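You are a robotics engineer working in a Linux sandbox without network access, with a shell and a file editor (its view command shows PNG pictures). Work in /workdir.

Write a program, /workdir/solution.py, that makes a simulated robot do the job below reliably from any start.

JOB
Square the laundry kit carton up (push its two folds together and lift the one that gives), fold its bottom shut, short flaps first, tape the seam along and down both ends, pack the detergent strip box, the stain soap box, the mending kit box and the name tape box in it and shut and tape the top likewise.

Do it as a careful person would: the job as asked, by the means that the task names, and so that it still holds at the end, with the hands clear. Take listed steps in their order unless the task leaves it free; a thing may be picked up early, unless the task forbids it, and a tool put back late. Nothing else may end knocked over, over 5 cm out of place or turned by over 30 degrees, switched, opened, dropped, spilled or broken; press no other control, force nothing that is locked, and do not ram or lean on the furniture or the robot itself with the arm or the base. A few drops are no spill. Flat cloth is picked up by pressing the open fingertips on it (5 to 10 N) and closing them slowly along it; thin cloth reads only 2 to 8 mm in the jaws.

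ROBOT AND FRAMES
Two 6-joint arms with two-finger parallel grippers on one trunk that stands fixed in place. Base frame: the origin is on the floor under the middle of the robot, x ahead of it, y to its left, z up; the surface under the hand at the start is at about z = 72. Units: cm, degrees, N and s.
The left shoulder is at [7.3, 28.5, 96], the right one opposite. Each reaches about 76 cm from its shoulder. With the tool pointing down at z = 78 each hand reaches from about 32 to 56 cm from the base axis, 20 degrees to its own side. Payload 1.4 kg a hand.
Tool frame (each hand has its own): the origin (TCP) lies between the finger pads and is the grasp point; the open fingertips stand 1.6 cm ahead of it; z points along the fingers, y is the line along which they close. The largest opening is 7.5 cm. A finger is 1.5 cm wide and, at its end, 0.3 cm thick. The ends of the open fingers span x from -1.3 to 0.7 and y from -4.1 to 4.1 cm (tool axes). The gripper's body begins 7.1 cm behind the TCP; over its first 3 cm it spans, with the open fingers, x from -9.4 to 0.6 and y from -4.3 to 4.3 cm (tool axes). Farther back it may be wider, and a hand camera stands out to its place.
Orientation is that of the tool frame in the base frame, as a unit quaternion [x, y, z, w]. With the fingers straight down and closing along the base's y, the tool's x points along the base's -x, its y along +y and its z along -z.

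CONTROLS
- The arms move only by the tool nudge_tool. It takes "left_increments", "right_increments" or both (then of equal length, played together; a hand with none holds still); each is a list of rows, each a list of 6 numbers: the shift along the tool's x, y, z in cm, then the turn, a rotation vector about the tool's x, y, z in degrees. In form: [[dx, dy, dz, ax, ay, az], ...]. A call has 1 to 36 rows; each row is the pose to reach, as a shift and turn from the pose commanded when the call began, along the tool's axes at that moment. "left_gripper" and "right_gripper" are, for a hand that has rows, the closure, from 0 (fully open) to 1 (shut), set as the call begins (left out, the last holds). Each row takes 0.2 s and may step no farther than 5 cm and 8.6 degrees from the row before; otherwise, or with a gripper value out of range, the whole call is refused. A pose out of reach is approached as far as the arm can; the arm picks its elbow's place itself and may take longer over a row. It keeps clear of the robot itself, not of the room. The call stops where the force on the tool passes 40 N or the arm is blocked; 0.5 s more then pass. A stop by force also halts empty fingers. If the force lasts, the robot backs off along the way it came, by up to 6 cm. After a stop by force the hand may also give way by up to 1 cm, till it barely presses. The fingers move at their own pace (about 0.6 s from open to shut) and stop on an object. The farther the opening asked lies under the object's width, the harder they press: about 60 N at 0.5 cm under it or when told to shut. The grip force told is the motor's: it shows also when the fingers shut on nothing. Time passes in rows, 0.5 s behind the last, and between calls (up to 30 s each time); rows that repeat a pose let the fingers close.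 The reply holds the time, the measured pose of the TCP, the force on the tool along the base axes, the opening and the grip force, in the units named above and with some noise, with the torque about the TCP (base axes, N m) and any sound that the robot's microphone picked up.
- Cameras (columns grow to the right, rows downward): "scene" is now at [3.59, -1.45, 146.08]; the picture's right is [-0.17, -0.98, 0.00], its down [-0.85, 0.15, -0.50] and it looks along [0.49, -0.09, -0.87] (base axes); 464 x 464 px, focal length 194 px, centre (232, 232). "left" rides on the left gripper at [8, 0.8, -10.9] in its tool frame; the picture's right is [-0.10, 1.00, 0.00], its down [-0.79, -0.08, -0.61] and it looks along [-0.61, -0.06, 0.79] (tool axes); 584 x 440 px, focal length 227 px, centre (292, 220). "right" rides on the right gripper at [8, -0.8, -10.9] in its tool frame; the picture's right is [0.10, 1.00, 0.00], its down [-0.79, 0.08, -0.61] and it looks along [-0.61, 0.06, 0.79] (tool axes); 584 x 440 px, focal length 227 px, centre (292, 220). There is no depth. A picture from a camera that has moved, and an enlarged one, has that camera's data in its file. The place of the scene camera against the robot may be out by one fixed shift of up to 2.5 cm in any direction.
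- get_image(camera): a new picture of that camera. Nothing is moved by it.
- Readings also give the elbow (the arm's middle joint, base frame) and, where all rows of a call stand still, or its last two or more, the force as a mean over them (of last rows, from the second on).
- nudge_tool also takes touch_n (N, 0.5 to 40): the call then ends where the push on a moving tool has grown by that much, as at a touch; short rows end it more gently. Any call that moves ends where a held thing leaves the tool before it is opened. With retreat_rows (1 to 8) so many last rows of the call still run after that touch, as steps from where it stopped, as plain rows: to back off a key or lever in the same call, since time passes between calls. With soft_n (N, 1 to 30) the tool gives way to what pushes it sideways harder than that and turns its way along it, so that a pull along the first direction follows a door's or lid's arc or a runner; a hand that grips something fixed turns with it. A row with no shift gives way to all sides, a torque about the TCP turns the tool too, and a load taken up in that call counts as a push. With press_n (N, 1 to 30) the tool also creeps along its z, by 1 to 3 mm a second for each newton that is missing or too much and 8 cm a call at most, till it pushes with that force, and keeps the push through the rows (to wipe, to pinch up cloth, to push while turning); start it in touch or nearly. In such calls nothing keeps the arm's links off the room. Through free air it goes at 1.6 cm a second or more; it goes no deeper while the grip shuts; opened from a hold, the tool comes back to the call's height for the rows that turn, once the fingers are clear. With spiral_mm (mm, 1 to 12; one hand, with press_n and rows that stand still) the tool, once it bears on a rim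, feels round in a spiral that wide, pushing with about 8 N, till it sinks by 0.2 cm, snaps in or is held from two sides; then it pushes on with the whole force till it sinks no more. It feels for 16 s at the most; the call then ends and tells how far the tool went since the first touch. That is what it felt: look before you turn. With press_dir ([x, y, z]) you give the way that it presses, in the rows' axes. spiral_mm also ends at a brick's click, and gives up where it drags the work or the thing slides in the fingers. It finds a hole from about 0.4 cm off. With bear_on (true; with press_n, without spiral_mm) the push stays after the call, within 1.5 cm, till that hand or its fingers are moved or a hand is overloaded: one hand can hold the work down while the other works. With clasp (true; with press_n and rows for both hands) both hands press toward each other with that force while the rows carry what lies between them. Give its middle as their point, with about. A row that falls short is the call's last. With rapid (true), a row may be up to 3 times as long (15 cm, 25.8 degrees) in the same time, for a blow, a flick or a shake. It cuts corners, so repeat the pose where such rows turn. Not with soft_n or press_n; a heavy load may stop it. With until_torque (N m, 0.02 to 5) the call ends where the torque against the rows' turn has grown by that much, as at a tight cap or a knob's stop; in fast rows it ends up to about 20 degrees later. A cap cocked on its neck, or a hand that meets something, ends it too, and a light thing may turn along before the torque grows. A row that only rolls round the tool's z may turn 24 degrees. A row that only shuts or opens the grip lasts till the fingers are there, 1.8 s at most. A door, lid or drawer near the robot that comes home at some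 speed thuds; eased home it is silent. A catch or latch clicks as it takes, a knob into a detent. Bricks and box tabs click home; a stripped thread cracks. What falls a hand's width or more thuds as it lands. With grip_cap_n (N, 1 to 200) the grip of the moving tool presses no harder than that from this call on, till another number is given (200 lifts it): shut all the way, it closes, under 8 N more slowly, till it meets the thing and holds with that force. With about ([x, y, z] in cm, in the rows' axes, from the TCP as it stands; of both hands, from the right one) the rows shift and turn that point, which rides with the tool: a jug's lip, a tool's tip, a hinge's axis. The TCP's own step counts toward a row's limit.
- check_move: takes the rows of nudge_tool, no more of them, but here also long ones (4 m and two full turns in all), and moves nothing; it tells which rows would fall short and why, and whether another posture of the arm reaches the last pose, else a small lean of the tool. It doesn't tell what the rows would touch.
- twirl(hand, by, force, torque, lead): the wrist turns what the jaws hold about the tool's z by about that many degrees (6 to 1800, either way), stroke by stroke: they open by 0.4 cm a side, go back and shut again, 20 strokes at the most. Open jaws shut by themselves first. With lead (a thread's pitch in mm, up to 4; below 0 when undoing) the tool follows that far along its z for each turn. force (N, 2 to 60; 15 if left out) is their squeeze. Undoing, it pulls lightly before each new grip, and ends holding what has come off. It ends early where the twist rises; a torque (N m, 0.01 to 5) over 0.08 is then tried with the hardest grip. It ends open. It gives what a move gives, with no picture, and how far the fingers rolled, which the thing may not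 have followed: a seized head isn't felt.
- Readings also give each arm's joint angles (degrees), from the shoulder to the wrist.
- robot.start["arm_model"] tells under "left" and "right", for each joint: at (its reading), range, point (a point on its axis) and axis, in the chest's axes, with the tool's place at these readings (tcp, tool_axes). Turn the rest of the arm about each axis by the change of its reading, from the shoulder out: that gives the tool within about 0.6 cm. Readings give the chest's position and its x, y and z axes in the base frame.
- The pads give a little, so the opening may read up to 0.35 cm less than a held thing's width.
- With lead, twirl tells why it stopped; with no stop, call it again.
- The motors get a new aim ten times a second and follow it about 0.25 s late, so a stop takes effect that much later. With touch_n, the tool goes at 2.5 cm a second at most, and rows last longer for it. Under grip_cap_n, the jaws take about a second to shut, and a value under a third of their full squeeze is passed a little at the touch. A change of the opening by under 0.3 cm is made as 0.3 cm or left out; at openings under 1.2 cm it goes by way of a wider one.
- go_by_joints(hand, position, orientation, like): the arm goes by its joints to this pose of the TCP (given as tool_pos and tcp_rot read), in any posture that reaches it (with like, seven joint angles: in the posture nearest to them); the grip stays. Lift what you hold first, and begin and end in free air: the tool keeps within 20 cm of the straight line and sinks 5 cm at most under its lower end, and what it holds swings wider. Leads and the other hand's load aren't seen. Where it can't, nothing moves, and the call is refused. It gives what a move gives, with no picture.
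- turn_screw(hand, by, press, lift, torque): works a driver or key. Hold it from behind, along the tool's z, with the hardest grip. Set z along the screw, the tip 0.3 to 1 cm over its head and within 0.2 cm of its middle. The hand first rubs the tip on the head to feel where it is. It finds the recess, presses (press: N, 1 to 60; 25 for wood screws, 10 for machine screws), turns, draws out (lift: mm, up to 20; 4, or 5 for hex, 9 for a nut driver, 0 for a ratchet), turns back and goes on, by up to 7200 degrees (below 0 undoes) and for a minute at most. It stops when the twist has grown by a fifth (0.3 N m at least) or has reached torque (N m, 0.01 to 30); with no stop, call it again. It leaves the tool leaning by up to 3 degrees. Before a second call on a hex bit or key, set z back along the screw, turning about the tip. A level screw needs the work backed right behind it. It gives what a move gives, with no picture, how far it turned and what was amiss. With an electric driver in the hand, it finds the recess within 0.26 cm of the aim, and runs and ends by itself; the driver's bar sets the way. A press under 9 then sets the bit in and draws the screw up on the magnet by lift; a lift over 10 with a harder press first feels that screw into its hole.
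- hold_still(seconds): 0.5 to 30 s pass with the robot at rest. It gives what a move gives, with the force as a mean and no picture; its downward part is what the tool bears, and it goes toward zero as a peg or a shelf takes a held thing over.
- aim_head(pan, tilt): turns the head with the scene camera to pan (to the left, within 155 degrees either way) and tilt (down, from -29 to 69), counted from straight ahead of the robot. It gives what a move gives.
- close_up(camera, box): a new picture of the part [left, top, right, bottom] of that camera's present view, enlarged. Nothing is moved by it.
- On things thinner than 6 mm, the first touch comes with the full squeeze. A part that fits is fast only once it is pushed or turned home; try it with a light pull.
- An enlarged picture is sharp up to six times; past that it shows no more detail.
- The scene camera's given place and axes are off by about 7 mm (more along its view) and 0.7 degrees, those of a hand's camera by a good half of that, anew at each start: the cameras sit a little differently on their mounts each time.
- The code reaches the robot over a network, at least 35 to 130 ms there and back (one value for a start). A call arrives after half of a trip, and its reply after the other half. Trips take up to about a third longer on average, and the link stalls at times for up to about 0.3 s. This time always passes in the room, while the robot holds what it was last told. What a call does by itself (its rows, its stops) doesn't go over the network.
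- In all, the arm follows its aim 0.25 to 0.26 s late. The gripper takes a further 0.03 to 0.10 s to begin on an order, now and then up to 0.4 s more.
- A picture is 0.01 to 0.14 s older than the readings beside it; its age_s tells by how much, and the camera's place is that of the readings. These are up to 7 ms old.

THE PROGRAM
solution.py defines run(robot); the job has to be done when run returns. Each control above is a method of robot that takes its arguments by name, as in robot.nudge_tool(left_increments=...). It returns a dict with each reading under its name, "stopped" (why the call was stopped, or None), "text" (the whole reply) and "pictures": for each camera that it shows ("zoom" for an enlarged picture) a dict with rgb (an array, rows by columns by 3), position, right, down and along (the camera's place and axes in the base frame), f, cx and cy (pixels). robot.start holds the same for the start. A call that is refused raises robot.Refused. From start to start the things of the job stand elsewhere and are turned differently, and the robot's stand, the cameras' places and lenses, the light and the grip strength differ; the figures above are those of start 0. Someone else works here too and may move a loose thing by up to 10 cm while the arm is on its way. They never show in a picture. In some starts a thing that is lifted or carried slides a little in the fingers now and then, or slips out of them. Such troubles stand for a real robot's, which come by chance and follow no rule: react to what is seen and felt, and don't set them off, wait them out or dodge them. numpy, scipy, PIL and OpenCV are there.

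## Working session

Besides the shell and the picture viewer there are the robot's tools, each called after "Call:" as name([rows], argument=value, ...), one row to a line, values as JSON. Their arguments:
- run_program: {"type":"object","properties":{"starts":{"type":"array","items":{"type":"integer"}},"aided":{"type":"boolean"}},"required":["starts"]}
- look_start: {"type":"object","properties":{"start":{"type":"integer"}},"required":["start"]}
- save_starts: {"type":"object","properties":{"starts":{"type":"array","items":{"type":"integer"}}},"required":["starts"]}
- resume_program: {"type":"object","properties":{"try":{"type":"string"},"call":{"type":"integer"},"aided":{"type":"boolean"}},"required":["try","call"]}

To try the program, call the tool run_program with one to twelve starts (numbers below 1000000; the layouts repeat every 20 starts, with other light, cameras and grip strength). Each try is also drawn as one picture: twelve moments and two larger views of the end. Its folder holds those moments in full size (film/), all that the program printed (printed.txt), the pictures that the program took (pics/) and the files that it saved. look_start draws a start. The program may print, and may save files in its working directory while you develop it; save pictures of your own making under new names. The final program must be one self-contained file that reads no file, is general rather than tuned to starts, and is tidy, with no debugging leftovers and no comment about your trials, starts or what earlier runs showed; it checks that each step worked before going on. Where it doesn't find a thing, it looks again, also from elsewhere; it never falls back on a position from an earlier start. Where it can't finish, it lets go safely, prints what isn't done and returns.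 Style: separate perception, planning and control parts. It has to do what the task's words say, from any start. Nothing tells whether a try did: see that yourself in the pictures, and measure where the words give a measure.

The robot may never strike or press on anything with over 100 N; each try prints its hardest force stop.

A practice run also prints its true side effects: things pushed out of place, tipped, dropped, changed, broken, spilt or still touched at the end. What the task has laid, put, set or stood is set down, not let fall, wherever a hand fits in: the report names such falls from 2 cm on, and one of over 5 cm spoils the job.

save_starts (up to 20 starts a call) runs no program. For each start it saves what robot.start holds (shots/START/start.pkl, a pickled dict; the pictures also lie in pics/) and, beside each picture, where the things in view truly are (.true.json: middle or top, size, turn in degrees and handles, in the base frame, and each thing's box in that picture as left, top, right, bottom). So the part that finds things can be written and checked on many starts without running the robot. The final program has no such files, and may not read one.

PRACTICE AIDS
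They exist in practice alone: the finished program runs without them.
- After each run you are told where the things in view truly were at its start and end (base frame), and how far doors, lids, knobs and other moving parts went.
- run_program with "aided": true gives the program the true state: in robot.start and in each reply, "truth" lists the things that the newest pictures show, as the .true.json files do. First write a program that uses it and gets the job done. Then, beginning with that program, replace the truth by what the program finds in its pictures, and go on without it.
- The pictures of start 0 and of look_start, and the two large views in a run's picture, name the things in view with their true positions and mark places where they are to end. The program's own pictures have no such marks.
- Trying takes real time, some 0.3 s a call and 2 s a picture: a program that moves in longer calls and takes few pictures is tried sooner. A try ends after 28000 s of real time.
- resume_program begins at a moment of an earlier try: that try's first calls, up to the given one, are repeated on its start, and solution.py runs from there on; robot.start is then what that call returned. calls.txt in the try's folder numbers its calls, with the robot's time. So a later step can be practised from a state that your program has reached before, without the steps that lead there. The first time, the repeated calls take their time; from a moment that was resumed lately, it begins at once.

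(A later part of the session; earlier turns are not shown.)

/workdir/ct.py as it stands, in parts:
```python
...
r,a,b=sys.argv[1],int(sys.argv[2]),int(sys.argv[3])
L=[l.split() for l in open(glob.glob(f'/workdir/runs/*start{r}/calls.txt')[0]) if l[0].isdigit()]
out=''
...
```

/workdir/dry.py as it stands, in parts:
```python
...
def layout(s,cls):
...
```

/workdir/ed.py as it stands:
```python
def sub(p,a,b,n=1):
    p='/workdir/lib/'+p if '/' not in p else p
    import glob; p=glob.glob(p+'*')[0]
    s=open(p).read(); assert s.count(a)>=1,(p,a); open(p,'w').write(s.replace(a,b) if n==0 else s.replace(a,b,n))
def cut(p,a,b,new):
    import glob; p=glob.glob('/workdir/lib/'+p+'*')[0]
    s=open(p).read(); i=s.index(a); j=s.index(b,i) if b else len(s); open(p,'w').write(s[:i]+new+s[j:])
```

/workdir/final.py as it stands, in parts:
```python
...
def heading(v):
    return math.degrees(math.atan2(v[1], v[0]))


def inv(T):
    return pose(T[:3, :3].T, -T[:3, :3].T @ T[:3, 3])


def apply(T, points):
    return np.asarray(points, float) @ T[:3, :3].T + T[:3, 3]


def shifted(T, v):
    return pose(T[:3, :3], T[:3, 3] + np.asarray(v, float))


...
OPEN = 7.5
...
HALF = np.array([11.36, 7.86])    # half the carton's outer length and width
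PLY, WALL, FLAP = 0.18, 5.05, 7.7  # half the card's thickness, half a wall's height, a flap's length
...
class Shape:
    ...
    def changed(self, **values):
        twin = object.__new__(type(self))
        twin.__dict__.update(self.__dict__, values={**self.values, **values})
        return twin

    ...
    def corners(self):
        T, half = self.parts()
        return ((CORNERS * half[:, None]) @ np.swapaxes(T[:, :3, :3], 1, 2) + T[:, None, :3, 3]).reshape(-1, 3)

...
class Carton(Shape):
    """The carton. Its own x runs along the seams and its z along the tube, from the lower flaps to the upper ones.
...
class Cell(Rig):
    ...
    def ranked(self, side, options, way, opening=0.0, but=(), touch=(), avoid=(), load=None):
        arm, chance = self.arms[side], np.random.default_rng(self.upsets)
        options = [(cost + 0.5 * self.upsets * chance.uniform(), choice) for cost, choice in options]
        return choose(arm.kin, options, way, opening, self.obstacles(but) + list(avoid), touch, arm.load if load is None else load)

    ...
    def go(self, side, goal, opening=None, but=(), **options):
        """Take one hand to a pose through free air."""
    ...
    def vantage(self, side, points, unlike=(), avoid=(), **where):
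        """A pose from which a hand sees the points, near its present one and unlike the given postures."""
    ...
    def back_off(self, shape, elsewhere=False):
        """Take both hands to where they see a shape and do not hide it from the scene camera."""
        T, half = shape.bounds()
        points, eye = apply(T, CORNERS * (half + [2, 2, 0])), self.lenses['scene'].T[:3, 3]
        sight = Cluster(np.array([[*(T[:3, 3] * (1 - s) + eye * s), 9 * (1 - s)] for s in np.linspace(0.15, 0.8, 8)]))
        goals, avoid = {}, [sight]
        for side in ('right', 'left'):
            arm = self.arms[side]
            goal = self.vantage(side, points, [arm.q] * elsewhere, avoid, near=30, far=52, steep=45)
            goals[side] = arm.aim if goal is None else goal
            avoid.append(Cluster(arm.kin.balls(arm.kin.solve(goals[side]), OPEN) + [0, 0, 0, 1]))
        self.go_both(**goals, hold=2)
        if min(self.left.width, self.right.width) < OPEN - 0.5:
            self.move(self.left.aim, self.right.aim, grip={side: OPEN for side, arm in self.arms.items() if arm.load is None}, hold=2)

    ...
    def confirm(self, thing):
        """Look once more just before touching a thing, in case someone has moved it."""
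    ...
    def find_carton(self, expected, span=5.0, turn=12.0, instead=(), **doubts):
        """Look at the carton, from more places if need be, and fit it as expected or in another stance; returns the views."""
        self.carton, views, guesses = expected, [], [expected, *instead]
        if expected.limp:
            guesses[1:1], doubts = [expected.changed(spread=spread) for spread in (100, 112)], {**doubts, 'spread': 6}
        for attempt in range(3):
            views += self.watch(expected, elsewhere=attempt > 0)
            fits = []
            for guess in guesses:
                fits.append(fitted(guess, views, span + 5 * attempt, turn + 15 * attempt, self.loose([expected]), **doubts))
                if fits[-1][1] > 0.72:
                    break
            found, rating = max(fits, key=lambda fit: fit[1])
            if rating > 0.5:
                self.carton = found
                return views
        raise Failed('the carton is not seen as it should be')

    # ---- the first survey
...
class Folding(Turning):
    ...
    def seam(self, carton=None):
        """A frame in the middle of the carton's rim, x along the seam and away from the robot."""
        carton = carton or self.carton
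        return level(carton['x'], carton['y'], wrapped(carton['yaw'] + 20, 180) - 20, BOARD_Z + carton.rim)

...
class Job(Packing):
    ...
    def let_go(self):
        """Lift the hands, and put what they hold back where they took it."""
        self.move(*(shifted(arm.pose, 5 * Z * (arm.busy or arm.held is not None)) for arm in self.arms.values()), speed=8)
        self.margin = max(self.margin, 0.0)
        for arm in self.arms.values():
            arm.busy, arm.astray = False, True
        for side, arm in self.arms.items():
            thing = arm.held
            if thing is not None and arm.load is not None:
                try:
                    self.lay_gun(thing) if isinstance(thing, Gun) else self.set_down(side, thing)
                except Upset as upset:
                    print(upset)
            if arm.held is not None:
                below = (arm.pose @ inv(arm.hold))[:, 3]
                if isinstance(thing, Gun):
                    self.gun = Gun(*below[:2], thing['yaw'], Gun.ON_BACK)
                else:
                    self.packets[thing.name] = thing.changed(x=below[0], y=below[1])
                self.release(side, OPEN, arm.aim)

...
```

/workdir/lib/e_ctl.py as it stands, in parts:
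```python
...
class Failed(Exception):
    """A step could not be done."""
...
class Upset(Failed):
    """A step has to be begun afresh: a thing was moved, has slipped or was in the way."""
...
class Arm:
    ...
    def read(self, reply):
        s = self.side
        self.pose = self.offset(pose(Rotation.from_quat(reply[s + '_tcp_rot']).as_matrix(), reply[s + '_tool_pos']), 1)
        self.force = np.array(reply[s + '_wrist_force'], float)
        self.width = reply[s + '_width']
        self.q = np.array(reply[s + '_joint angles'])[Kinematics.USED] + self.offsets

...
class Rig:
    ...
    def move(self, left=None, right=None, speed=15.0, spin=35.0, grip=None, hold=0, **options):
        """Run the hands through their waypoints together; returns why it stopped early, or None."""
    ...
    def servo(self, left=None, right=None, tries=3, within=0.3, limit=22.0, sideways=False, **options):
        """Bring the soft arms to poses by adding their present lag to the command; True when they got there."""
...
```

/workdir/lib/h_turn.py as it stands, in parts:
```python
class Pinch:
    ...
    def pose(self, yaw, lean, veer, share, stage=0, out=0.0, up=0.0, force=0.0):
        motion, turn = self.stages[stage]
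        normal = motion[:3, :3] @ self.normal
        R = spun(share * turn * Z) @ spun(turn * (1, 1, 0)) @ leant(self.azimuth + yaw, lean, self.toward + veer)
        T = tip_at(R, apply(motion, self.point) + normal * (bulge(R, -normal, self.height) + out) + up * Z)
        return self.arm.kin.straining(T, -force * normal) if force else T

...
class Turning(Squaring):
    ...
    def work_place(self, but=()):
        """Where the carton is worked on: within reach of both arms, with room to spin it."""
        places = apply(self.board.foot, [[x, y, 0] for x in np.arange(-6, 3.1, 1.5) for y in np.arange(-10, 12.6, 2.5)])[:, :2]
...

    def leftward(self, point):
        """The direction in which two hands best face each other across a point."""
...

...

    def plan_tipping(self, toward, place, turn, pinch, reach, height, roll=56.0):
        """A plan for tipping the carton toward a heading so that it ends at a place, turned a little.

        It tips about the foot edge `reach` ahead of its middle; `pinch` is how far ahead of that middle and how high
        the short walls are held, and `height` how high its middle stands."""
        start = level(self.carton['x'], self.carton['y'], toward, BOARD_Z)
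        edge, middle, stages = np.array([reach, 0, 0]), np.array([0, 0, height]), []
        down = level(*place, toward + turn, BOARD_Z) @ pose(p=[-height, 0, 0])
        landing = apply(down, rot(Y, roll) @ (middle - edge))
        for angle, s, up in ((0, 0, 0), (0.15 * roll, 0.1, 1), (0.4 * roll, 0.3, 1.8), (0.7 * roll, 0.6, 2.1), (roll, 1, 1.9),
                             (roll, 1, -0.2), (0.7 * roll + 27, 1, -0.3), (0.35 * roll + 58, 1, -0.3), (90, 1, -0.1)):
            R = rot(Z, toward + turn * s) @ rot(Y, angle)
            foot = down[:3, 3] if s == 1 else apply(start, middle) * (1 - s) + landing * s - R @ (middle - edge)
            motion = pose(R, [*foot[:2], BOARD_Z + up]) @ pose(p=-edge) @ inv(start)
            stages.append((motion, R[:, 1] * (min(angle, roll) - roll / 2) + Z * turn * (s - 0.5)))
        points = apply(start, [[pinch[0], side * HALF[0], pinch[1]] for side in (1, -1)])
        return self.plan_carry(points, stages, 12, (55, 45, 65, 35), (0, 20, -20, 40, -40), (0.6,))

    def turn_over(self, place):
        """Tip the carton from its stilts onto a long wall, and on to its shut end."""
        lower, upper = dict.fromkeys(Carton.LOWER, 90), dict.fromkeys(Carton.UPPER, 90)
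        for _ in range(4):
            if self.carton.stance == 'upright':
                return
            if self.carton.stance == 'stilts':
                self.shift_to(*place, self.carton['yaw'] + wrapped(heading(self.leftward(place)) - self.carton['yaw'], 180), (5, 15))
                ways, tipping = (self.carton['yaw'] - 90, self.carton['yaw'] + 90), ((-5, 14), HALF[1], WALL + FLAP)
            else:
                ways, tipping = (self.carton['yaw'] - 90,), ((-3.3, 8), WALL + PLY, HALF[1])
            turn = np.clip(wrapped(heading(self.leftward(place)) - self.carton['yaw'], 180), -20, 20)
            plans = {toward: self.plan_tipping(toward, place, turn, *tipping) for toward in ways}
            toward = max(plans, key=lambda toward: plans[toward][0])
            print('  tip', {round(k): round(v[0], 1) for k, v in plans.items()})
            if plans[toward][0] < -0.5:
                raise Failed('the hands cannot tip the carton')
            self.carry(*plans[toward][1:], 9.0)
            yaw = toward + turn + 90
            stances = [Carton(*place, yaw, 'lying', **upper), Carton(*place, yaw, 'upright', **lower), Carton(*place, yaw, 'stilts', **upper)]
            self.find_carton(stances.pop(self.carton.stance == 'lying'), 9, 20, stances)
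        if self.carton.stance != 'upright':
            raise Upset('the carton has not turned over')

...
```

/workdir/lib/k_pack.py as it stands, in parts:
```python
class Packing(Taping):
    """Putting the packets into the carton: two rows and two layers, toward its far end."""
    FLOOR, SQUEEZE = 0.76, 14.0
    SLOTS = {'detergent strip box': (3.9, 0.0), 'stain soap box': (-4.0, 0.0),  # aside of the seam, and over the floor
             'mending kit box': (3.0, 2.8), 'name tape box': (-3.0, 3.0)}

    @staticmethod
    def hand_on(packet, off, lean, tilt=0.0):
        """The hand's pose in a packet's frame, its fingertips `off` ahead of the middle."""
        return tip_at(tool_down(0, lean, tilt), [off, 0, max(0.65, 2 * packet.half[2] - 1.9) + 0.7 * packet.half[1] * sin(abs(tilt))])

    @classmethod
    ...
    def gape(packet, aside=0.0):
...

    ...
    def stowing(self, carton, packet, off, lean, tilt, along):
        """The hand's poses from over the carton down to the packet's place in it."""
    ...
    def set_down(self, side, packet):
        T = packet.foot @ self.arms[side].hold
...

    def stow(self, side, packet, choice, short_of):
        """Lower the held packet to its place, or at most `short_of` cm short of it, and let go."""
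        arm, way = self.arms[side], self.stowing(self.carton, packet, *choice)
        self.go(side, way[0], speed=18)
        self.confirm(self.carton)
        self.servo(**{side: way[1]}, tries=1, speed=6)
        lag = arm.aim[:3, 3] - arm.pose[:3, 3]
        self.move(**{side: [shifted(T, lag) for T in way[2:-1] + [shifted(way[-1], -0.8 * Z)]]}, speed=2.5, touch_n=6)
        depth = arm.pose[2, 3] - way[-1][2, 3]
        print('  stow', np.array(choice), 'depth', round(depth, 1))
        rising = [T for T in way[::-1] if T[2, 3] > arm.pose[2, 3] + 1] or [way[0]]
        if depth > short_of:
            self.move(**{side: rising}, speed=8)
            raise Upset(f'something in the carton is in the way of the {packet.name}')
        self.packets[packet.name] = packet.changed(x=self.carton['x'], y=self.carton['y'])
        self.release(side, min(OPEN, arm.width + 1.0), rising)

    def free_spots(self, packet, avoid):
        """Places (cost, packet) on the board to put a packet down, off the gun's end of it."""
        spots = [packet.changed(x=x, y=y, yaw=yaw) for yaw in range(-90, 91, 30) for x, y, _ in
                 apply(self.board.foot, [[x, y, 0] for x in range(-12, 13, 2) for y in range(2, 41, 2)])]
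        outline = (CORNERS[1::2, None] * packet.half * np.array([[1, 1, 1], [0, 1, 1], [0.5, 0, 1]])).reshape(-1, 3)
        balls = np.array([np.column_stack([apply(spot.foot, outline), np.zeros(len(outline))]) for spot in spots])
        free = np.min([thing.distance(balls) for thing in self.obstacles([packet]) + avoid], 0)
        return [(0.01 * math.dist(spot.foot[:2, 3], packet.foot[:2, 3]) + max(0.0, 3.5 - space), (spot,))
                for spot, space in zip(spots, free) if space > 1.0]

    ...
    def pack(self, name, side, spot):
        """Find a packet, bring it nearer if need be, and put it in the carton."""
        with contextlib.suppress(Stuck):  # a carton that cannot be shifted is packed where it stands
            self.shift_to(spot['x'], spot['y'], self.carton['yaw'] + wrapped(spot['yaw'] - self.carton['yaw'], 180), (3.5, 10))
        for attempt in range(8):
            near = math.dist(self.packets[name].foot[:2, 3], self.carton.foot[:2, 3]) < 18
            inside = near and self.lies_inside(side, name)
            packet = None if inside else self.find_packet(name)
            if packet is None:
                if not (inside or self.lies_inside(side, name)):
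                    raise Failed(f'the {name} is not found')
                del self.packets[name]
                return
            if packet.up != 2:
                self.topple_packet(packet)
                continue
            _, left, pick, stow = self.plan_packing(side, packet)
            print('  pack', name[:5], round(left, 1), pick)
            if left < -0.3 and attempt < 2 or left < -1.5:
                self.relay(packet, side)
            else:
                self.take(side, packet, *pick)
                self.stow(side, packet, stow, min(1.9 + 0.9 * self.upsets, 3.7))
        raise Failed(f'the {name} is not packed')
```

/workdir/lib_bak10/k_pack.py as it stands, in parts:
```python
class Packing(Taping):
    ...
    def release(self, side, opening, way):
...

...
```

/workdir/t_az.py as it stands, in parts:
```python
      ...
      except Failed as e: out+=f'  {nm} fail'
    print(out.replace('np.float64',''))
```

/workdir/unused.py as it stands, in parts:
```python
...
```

View /workdir/v/m.png

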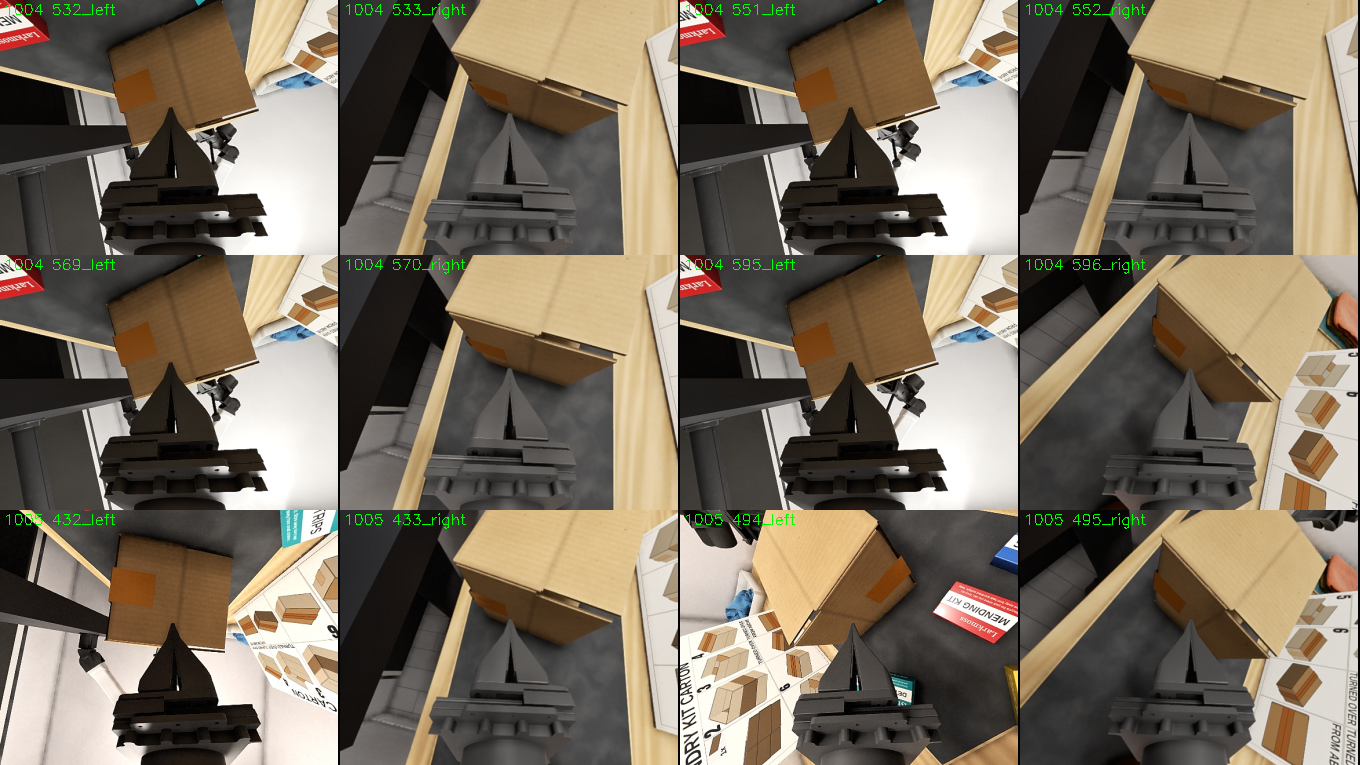

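```bash
cd /workdir && cp -r lib lib_bak25 && grep -n "^def variants" -A8 lib/*.py | cut -c1-200; grep -n "def release" -A12 lib/*.py | cut -c1-200;  grep -n "def servo" -A18 lib/e_ctl.py | cut -c1-200; cat > e1.py <<'E'
from ed import *
sub('f_', """            goal = self.vantage(side, points, [arm.q] * elsewhere, avoid, near=30, far=52, steep=45)
            goals[side] = arm.aim if goal is None else goal
""", """            tried = (self.vantage(side, points, [arm.q] * elsewhere, kept, near=30, far=52, steep=45) for kept in (avoid, avoid[1:]))
            goals[side] = next((goal for goal in tried if goal is not None), arm.aim)
""")
sub('f_', '"""Take both hands to where they see a shape and do not hide it from the scene camera."""', '"""Take both hands to where they see a shape and, if they can, do not hide it from the scene camera."""')
sub('f_', """            if rating > 0.5:
                self.carton = found
                return views
        raise Failed('the carton is not seen as it should be')
""", """            if rating > (0.5 if attempt < 2 else 0.44):
                self.carton = found
                return views
        self.carton = found if rating > 0.3 else expected
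        raise Upset('the carton is not seen as it should be')
""")
sub('h_', "def plan_tipping(self, toward, place, turn, pinch, reach, height, roll=56.0):", "def plan_tipping(self, toward, place, turn, pinch, reach, height, leans, roll=56.0):")
sub('h_', "12, (55, 45, 65, 35), (0, 20", "12, leans, (0, 20")
sub('h_', "((-5, 14), HALF[1], WALL + FLAP)", "((-5, 14), HALF[1], WALL + FLAP, (55, 45, 65, 35))")
sub('h_', "((-3.3, 8), WALL + PLY, HALF[1])", "((-3.3, 8), WALL + PLY, HALF[1], (45, 35, 40, 50, 55))")
sub('h_', """            self.find_carton(stances.pop(self.carton.stance == 'lying'), 9, 20, stances)
""", """            before = self.carton.stance
            self.find_carton(stances.pop(before == 'lying'), 9, 20, stances)
            self.upsets += self.carton.stance == before
""")
cut('k_', "    def stow(self, side, packet, choice, short_of):", "    def free_spots(", '''    def put_back(self, side, packet):
        """Set a held packet down where it was taken or, if it overhung the board there, on a free spot."""
        hold, spots = self.arms[side].hold, self.free_spots(packet, [])
        if spots and np.abs(apply(inv(self.board.foot), packet.corners())[:, 0]).max() > 17.5:
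            _, left, (spot,), _ = self.ranked(side, spots, lambda spot: [shifted(spot.foot @ hold, up * Z) for up in (0, 5)],
                                              self.gape(packet), load=np.zeros((0, 4)))[0]
            packet = spot if left > -0.5 else packet
        self.set_down(side, packet)

    def stow(self, side, packet, choice):
        """Lower the held packet to its place and let go; if it is held up on the way, try a little to either side."""
        arm, way = self.arms[side], self.stowing(self.carton, packet, *choice)
        inward = -np.sign(self.SLOTS[packet.name][0]) * self.seam()[:3, 1]
        self.go(side, way[0], speed=18)
        self.confirm(self.carton)
        for attempt, off in enumerate((0.0, 0.9, -0.6)):
            self.servo(**{side: way[1]}, tries=1, speed=6)
            lag = arm.aim[:3, 3] - arm.pose[:3, 3] + off * inward
            self.move(**{side: [shifted(T, lag) for T in way[2:-1] + [shifted(way[-1], -0.8 * Z)]]}, speed=2.5, touch_n=6 + 1.5 * attempt)
            print('  stow', np.array(choice), 'depth', round(arm.pose[2, 3] - way[-1][2, 3], 1))
            rising = [shifted(T, off * inward) for T in way[::-1] if T[2, 3] > arm.pose[2, 3] + 1] or [way[0]]
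            if arm.pose[2, 3] - way[-1][2, 3] < min(1.9 + 0.5 * attempt + 0.9 * self.upsets, 3.7):
                self.packets[packet.name] = packet.changed(x=self.carton['x'], y=self.carton['y'])
                return self.release(side, min(OPEN, arm.width + 1.0), rising)
            self.move(**{side: rising}, speed=8)
        raise Upset(f'something in the carton is in the way of the {packet.name}')

''')
sub('k_', "self.stow(side, packet, stow, min(1.9 + 0.9 * self.upsets, 3.7))", "self.stow(side, packet, stow)")
sub('m_', "else self.set_down(side, thing)", "else self.put_back(side, thing)")
E
python3 e1.py && grep -n "def free_spots" -B3 -A1 lib/k_pack.py; cat > t8.py <<'E'
exec(open('dry.py').read())
up=dict.fromkeys(Carton.UPPER,90)
for L in (4,5,1,3,11,12,13,14,15,16,17,18,19,9):
    g=layout(L,Job); place=g.work_place()
    y0=heading(g.leftward(place)); out=[]
    g.carton=Carton(place[0]+2.5,place[1],y0+180,'lying',**up)
    for u,leans in ((0,(55,45,65,35)),(0,(45,35,40,50,55))):
        g.upsets=u
        left,pinches,choices=g.plan_tipping(g.carton['yaw']-90,place,0,(-3.3,8),WALL+PLY,HALF[1],leans)
        out.append((round(left,1),[tuple(int(v) for v in c[:3]) for c in choices]))
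    print(L,place.round(),out)
g=layout(7,Job); g.carton=Carton(33.7,-3.7,-27,'upright',**dict.fromkeys(Carton.LOWER,90))
p=g.packets.pop('detergent strip box'); g.left.hold=g.hand_on(p,-1.3,24); g.left.load=np.array([[0,0,0,2.]]); g.set_down=lambda s,q:print(p.values,q.values); g.put_back('left',p)
E
timeout 280 python3 t8.py 2>&1 | grep -v pair | sed 's/np.float64//g' | cut -c1-250
```

```text
lib/d_room.py:113:def variants(*axes):
lib/d_room.py-114-    """All combinations of some lists of values, each with a cost that grows with how late its values are listed."""
lib/d_room.py-115-    return [(0.2 * sum(i for i, _ in combination), tuple(value for _, value in combination))
lib/d_room.py-116-            for combination in itertools.product(*map(enumerate, axes))]
lib/d_room.py-117-
lib/d_room.py-118-
lib/d_room.py-119-def choose(kin, options, poses_of, opening=0.0, avoid=(), touch=(), load=None, enough=4.0):
lib/d_room.py-120-    """Options (cost, choice) with their merit and postures, best first; merit is the room left less the cost."""
lib/d_room.py-121-    q = kin.solve(np.array([poses_of(*choice) for _, choice in options]))
lib/j_tape.py:84:    def release(self, side, opening, way):
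lib/j_tape.py-85-        arm = self.arms[side]
lib/j_tape.py-86-        arm.held, arm.load = None, None
lib/j_tape.py-87-        self.move(**{side: arm.aim}, grip={side: opening}, grip_cap_n=200, hold=3)
lib/j_tape.py-88-        self.move(**{side: way}, speed=10)
lib/j_tape.py-89-
lib/j_tape.py-90-    def lay_gun(self, gun):
lib/j_tape.py-91-        """Set the gun down; one that is set down on a slant settles in the stance that it leans to."""
lib/j_tape.py-92-        hold, T = self.right.hold, gun.frame
lib/j_tape.py-93-        self.go('right', self.bearing(shifted(T, 6 * Z), hold), speed=15)
lib/j_tape.py-94-        self.move(right=self.bearing(shifted(T, 2.5 * Z), hold), speed=8)
lib/j_tape.py-95-        self.servo(right=shifted(T @ hold, 1.5 * Z), tries=1, speed=6)
lib/j_tape.py-96-        self.move(right=[self.bearing(T, hold), T @ hold], speed=2, hold=1, touch_n=16)
180:    def servo(self, left=None, right=None, tries=3, within=0.3, limit=22.0, sideways=False, **options):
181-        """Bring the soft arms to poses by adding their present lag to the command; True when they got there."""
182-        goals = {side: T for side, T in (('left', left), ('right', right)) if T is not None}
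183-        for _ in range(tries):
184-            aims = {}
185-            for side, T in goals.items():
186-                arm = self.arms[side]
187-                lag = arm.aim[:3, 3] - arm.pose[:3, 3]
188-                if sideways:
189-                    lag[2] = np.clip(lag[2], -0.8, 1.2)
190-                aims[side] = pose(arm.aim[:3, :3] @ arm.pose[:3, :3].T @ T[:3, :3], T[:3, 3] + lag)
191-            if self.move(**aims, **options):
192-                return False
193-            misses = [self.arms[side].tip - apply(T, TIP) for side, T in goals.items()]
194-            if max(np.linalg.norm(miss[:2] if sideways else miss) for miss in misses) < within:
195-                return True
196-            if max(np.linalg.norm(self.arms[side].force) for side in goals) > limit:
197-                break
198-        return False
200-            self.move(**{side: rising}, speed=8)
201-        raise Upset(f'something in the carton is in the way of the {packet.name}')
202-
203:    def free_spots(self, packet, avoid):
204-        """Places (cost, packet) on the board to put a packet down, off the gun's end of it."""
4 [ 36. -10.] [((1.8), [(-90, 55, 20), (-60, 55, 0)]), ((2.0), [(30, 50, 40), (-90, 45, 0)])]
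5 [36. -9.] [((1.9), [(30, 55, 20), (-60, 55, 0)]), ((2.1), [(60, 45, 40), (-90, 45, 0)])]
1 [34. -9.] [((2.6), [(0, 45, 40), (-90, 45, 0)]), ((2.6), [(0, 40, 40), (-90, 45, 0)])]
3 [36. -8.] [((2.2), [(0, 45, 20), (0, 35, -20)]), ((2.2), [(0, 45, 20), (0, 35, -20)])]
11 [ 36. -10.] [((1.9), [(30, 35, 40), (-90, 55, 0)]), ((1.6), [(30, 40, 40), (0, 35, -20)])]
12 [ 36. -10.] [((1.9), [(60, 45, 40), (0, 35, -20)]), ((1.9), [(30, 40, 40), (0, 35, -20)])]
13 [37. -9.] [((2.2), [(30, 45, 40), (0, 35, -20)]), ((2.2), [(30, 45, 40), (0, 35, -20)])]
14 [ 36. -10.] [((1.9), [(0, 45, 40), (0, 35, -20)]), ((1.9), [(0, 45, 40), (0, 35, -20)])]
15 [ 36. -10.] [((1.7), [(30, 45, 40), (-60, 55, 0)]), ((2.0), [(30, 45, 40), (-90, 45, 0)])]
16 [ 36. -10.] [((2.1), [(30, 45, 40), (0, 35, -20)]), ((2.1), [(30, 45, 40), (0, 35, -20)])]
17 [36. -8.] [((2.3), [(0, 45, 40), (0, 35, -20)]), ((2.3), [(0, 45, 40), (0, 35, -20)])]
18 [37. -9.] [((2.4), [(0, 45, 20), (0, 35, -20)]), ((2.4), [(0, 45, 20), (0, 35, -20)])]
19 [ 37. -10.] [((2.1), [(0, 45, 40), (0, 35, -20)]), ((2.1), [(0, 45, 40), (0, 35, -20)])]
9 [ 35. -15.] [((1.4), [(0, 45, 40), (-90, 45, -20)]), ((1.4), [(0, 45, 40), (-90, 45, -20)])]
{'x': 53.7, 'y': 18.3, 'yaw': 18.0} {'x': (48.88866979232919), 'y': (28.05683912033382), 'yaw': 0}
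```

```bash
cd /workdir && ./mkf solution.py && python3 -m py_compile solution.py && python3 unused.py solution.py | grep -v import; sed -n 310,340p lib/j_tape.py; cat > pe.py <<'E'
import sys,cv2,numpy as np,glob
# last pictures of each run: two scene zooms and the last hand views
rows=[]
for r in sys.argv[1:]:
    d=glob.glob(f'/workdir/runs/*start{r}')[-1]; L=lambda k:sorted(glob.glob(f'{d}/pics/*_{k}.png'),key=lambda f:int(f.split('/')[-1].split('_')[0]))
    ims=[]
    for f in (L('zoom')[-1],L('left')[-1],L('right')[-1]):
        im=cv2.imread(f); im=cv2.resize(im,(int(190*im.shape[1]/im.shape[0]),190),interpolation=cv2.INTER_AREA); im=(255*(im/255)**0.75).astype(np.uint8); cv2.putText(im,r,(3,14),0,.5,(0,255,0),1); ims.append(im)
    row=np.hstack(ims); R=np.zeros((190,720,3),np.uint8); R[:,:min(720,row.shape[1])]=row[:,:720]; rows.append(R)
if len(rows)%2: rows.append(rows[0]*0)
cv2.imwrite('/workdir/v/m.png',np.vstack([np.hstack(rows[i:i+2]) for i in range(0,len(rows),2)]))
E
python3 pe.py 1001 1002 1003 1004 1005 1006 1008 1010
```

```text
unused def run 2971
        self.left.busy = False
        self.move([self.holding(S, *choice, 2.5), self.holding(S, *choice, 7, 0, -11)], speed=8)
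        self.make_way('left', self.right.kin.balls(self.right.kin.solve(np.array(roller(*self.STRIP[7:]))), 2.3, self.right.load))
        if rolled()[0] < self.STRIP[6][0]:
            self.move(right=roller(self.STRIP[8]), speed=3, hold=1)
        self.move(right=roller((rolled()[0] - off[0], *self.STRIP[9][1:])), speed=6)
        self.laid = self.carton.foot if whole else None
        self.lay_gun(rack)

    def shows_tape(self, views):
        """Whether tape is seen up to the seam's far end; looks from elsewhere while a part of that is hidden."""
        seen, banded = taped(self.seam(), views)
        for _ in range(2):
            if banded.mean() < 0.85 and not seen.all():
                views = views + self.watch(self.carton, elsewhere=True)
                seen, banded = taped(self.seam(), views)
        print('  taped', seen.sum(), banded.sum())
        return banded.sum() > 0.85 * seen.sum()

    def tape_end(self, spot, yaw, rack):
        """Turn one end of the carton away from the robot and tape the seam from there."""
        self.move_gun(rack)
        if self.laid is None:
            self.shift_to(spot['x'], spot['y'], yaw)
            self.lay_strip(rack)
        views = self.find_carton(self.carton, 4, 10)
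        whole, self.laid = self.laid is not None and gap(self.laid, self.carton.foot)[0] < 3, None
        for name in ('long+', 'long-'):
            self.carton = scan(self.carton, name, (90, 55), views, pull=0.4)
        if not whole or min(self.carton['long+'], self.carton['long-']) < 90 or not self.shows_tape(views):
            raise Upset('the tape does not lie as it should')
```

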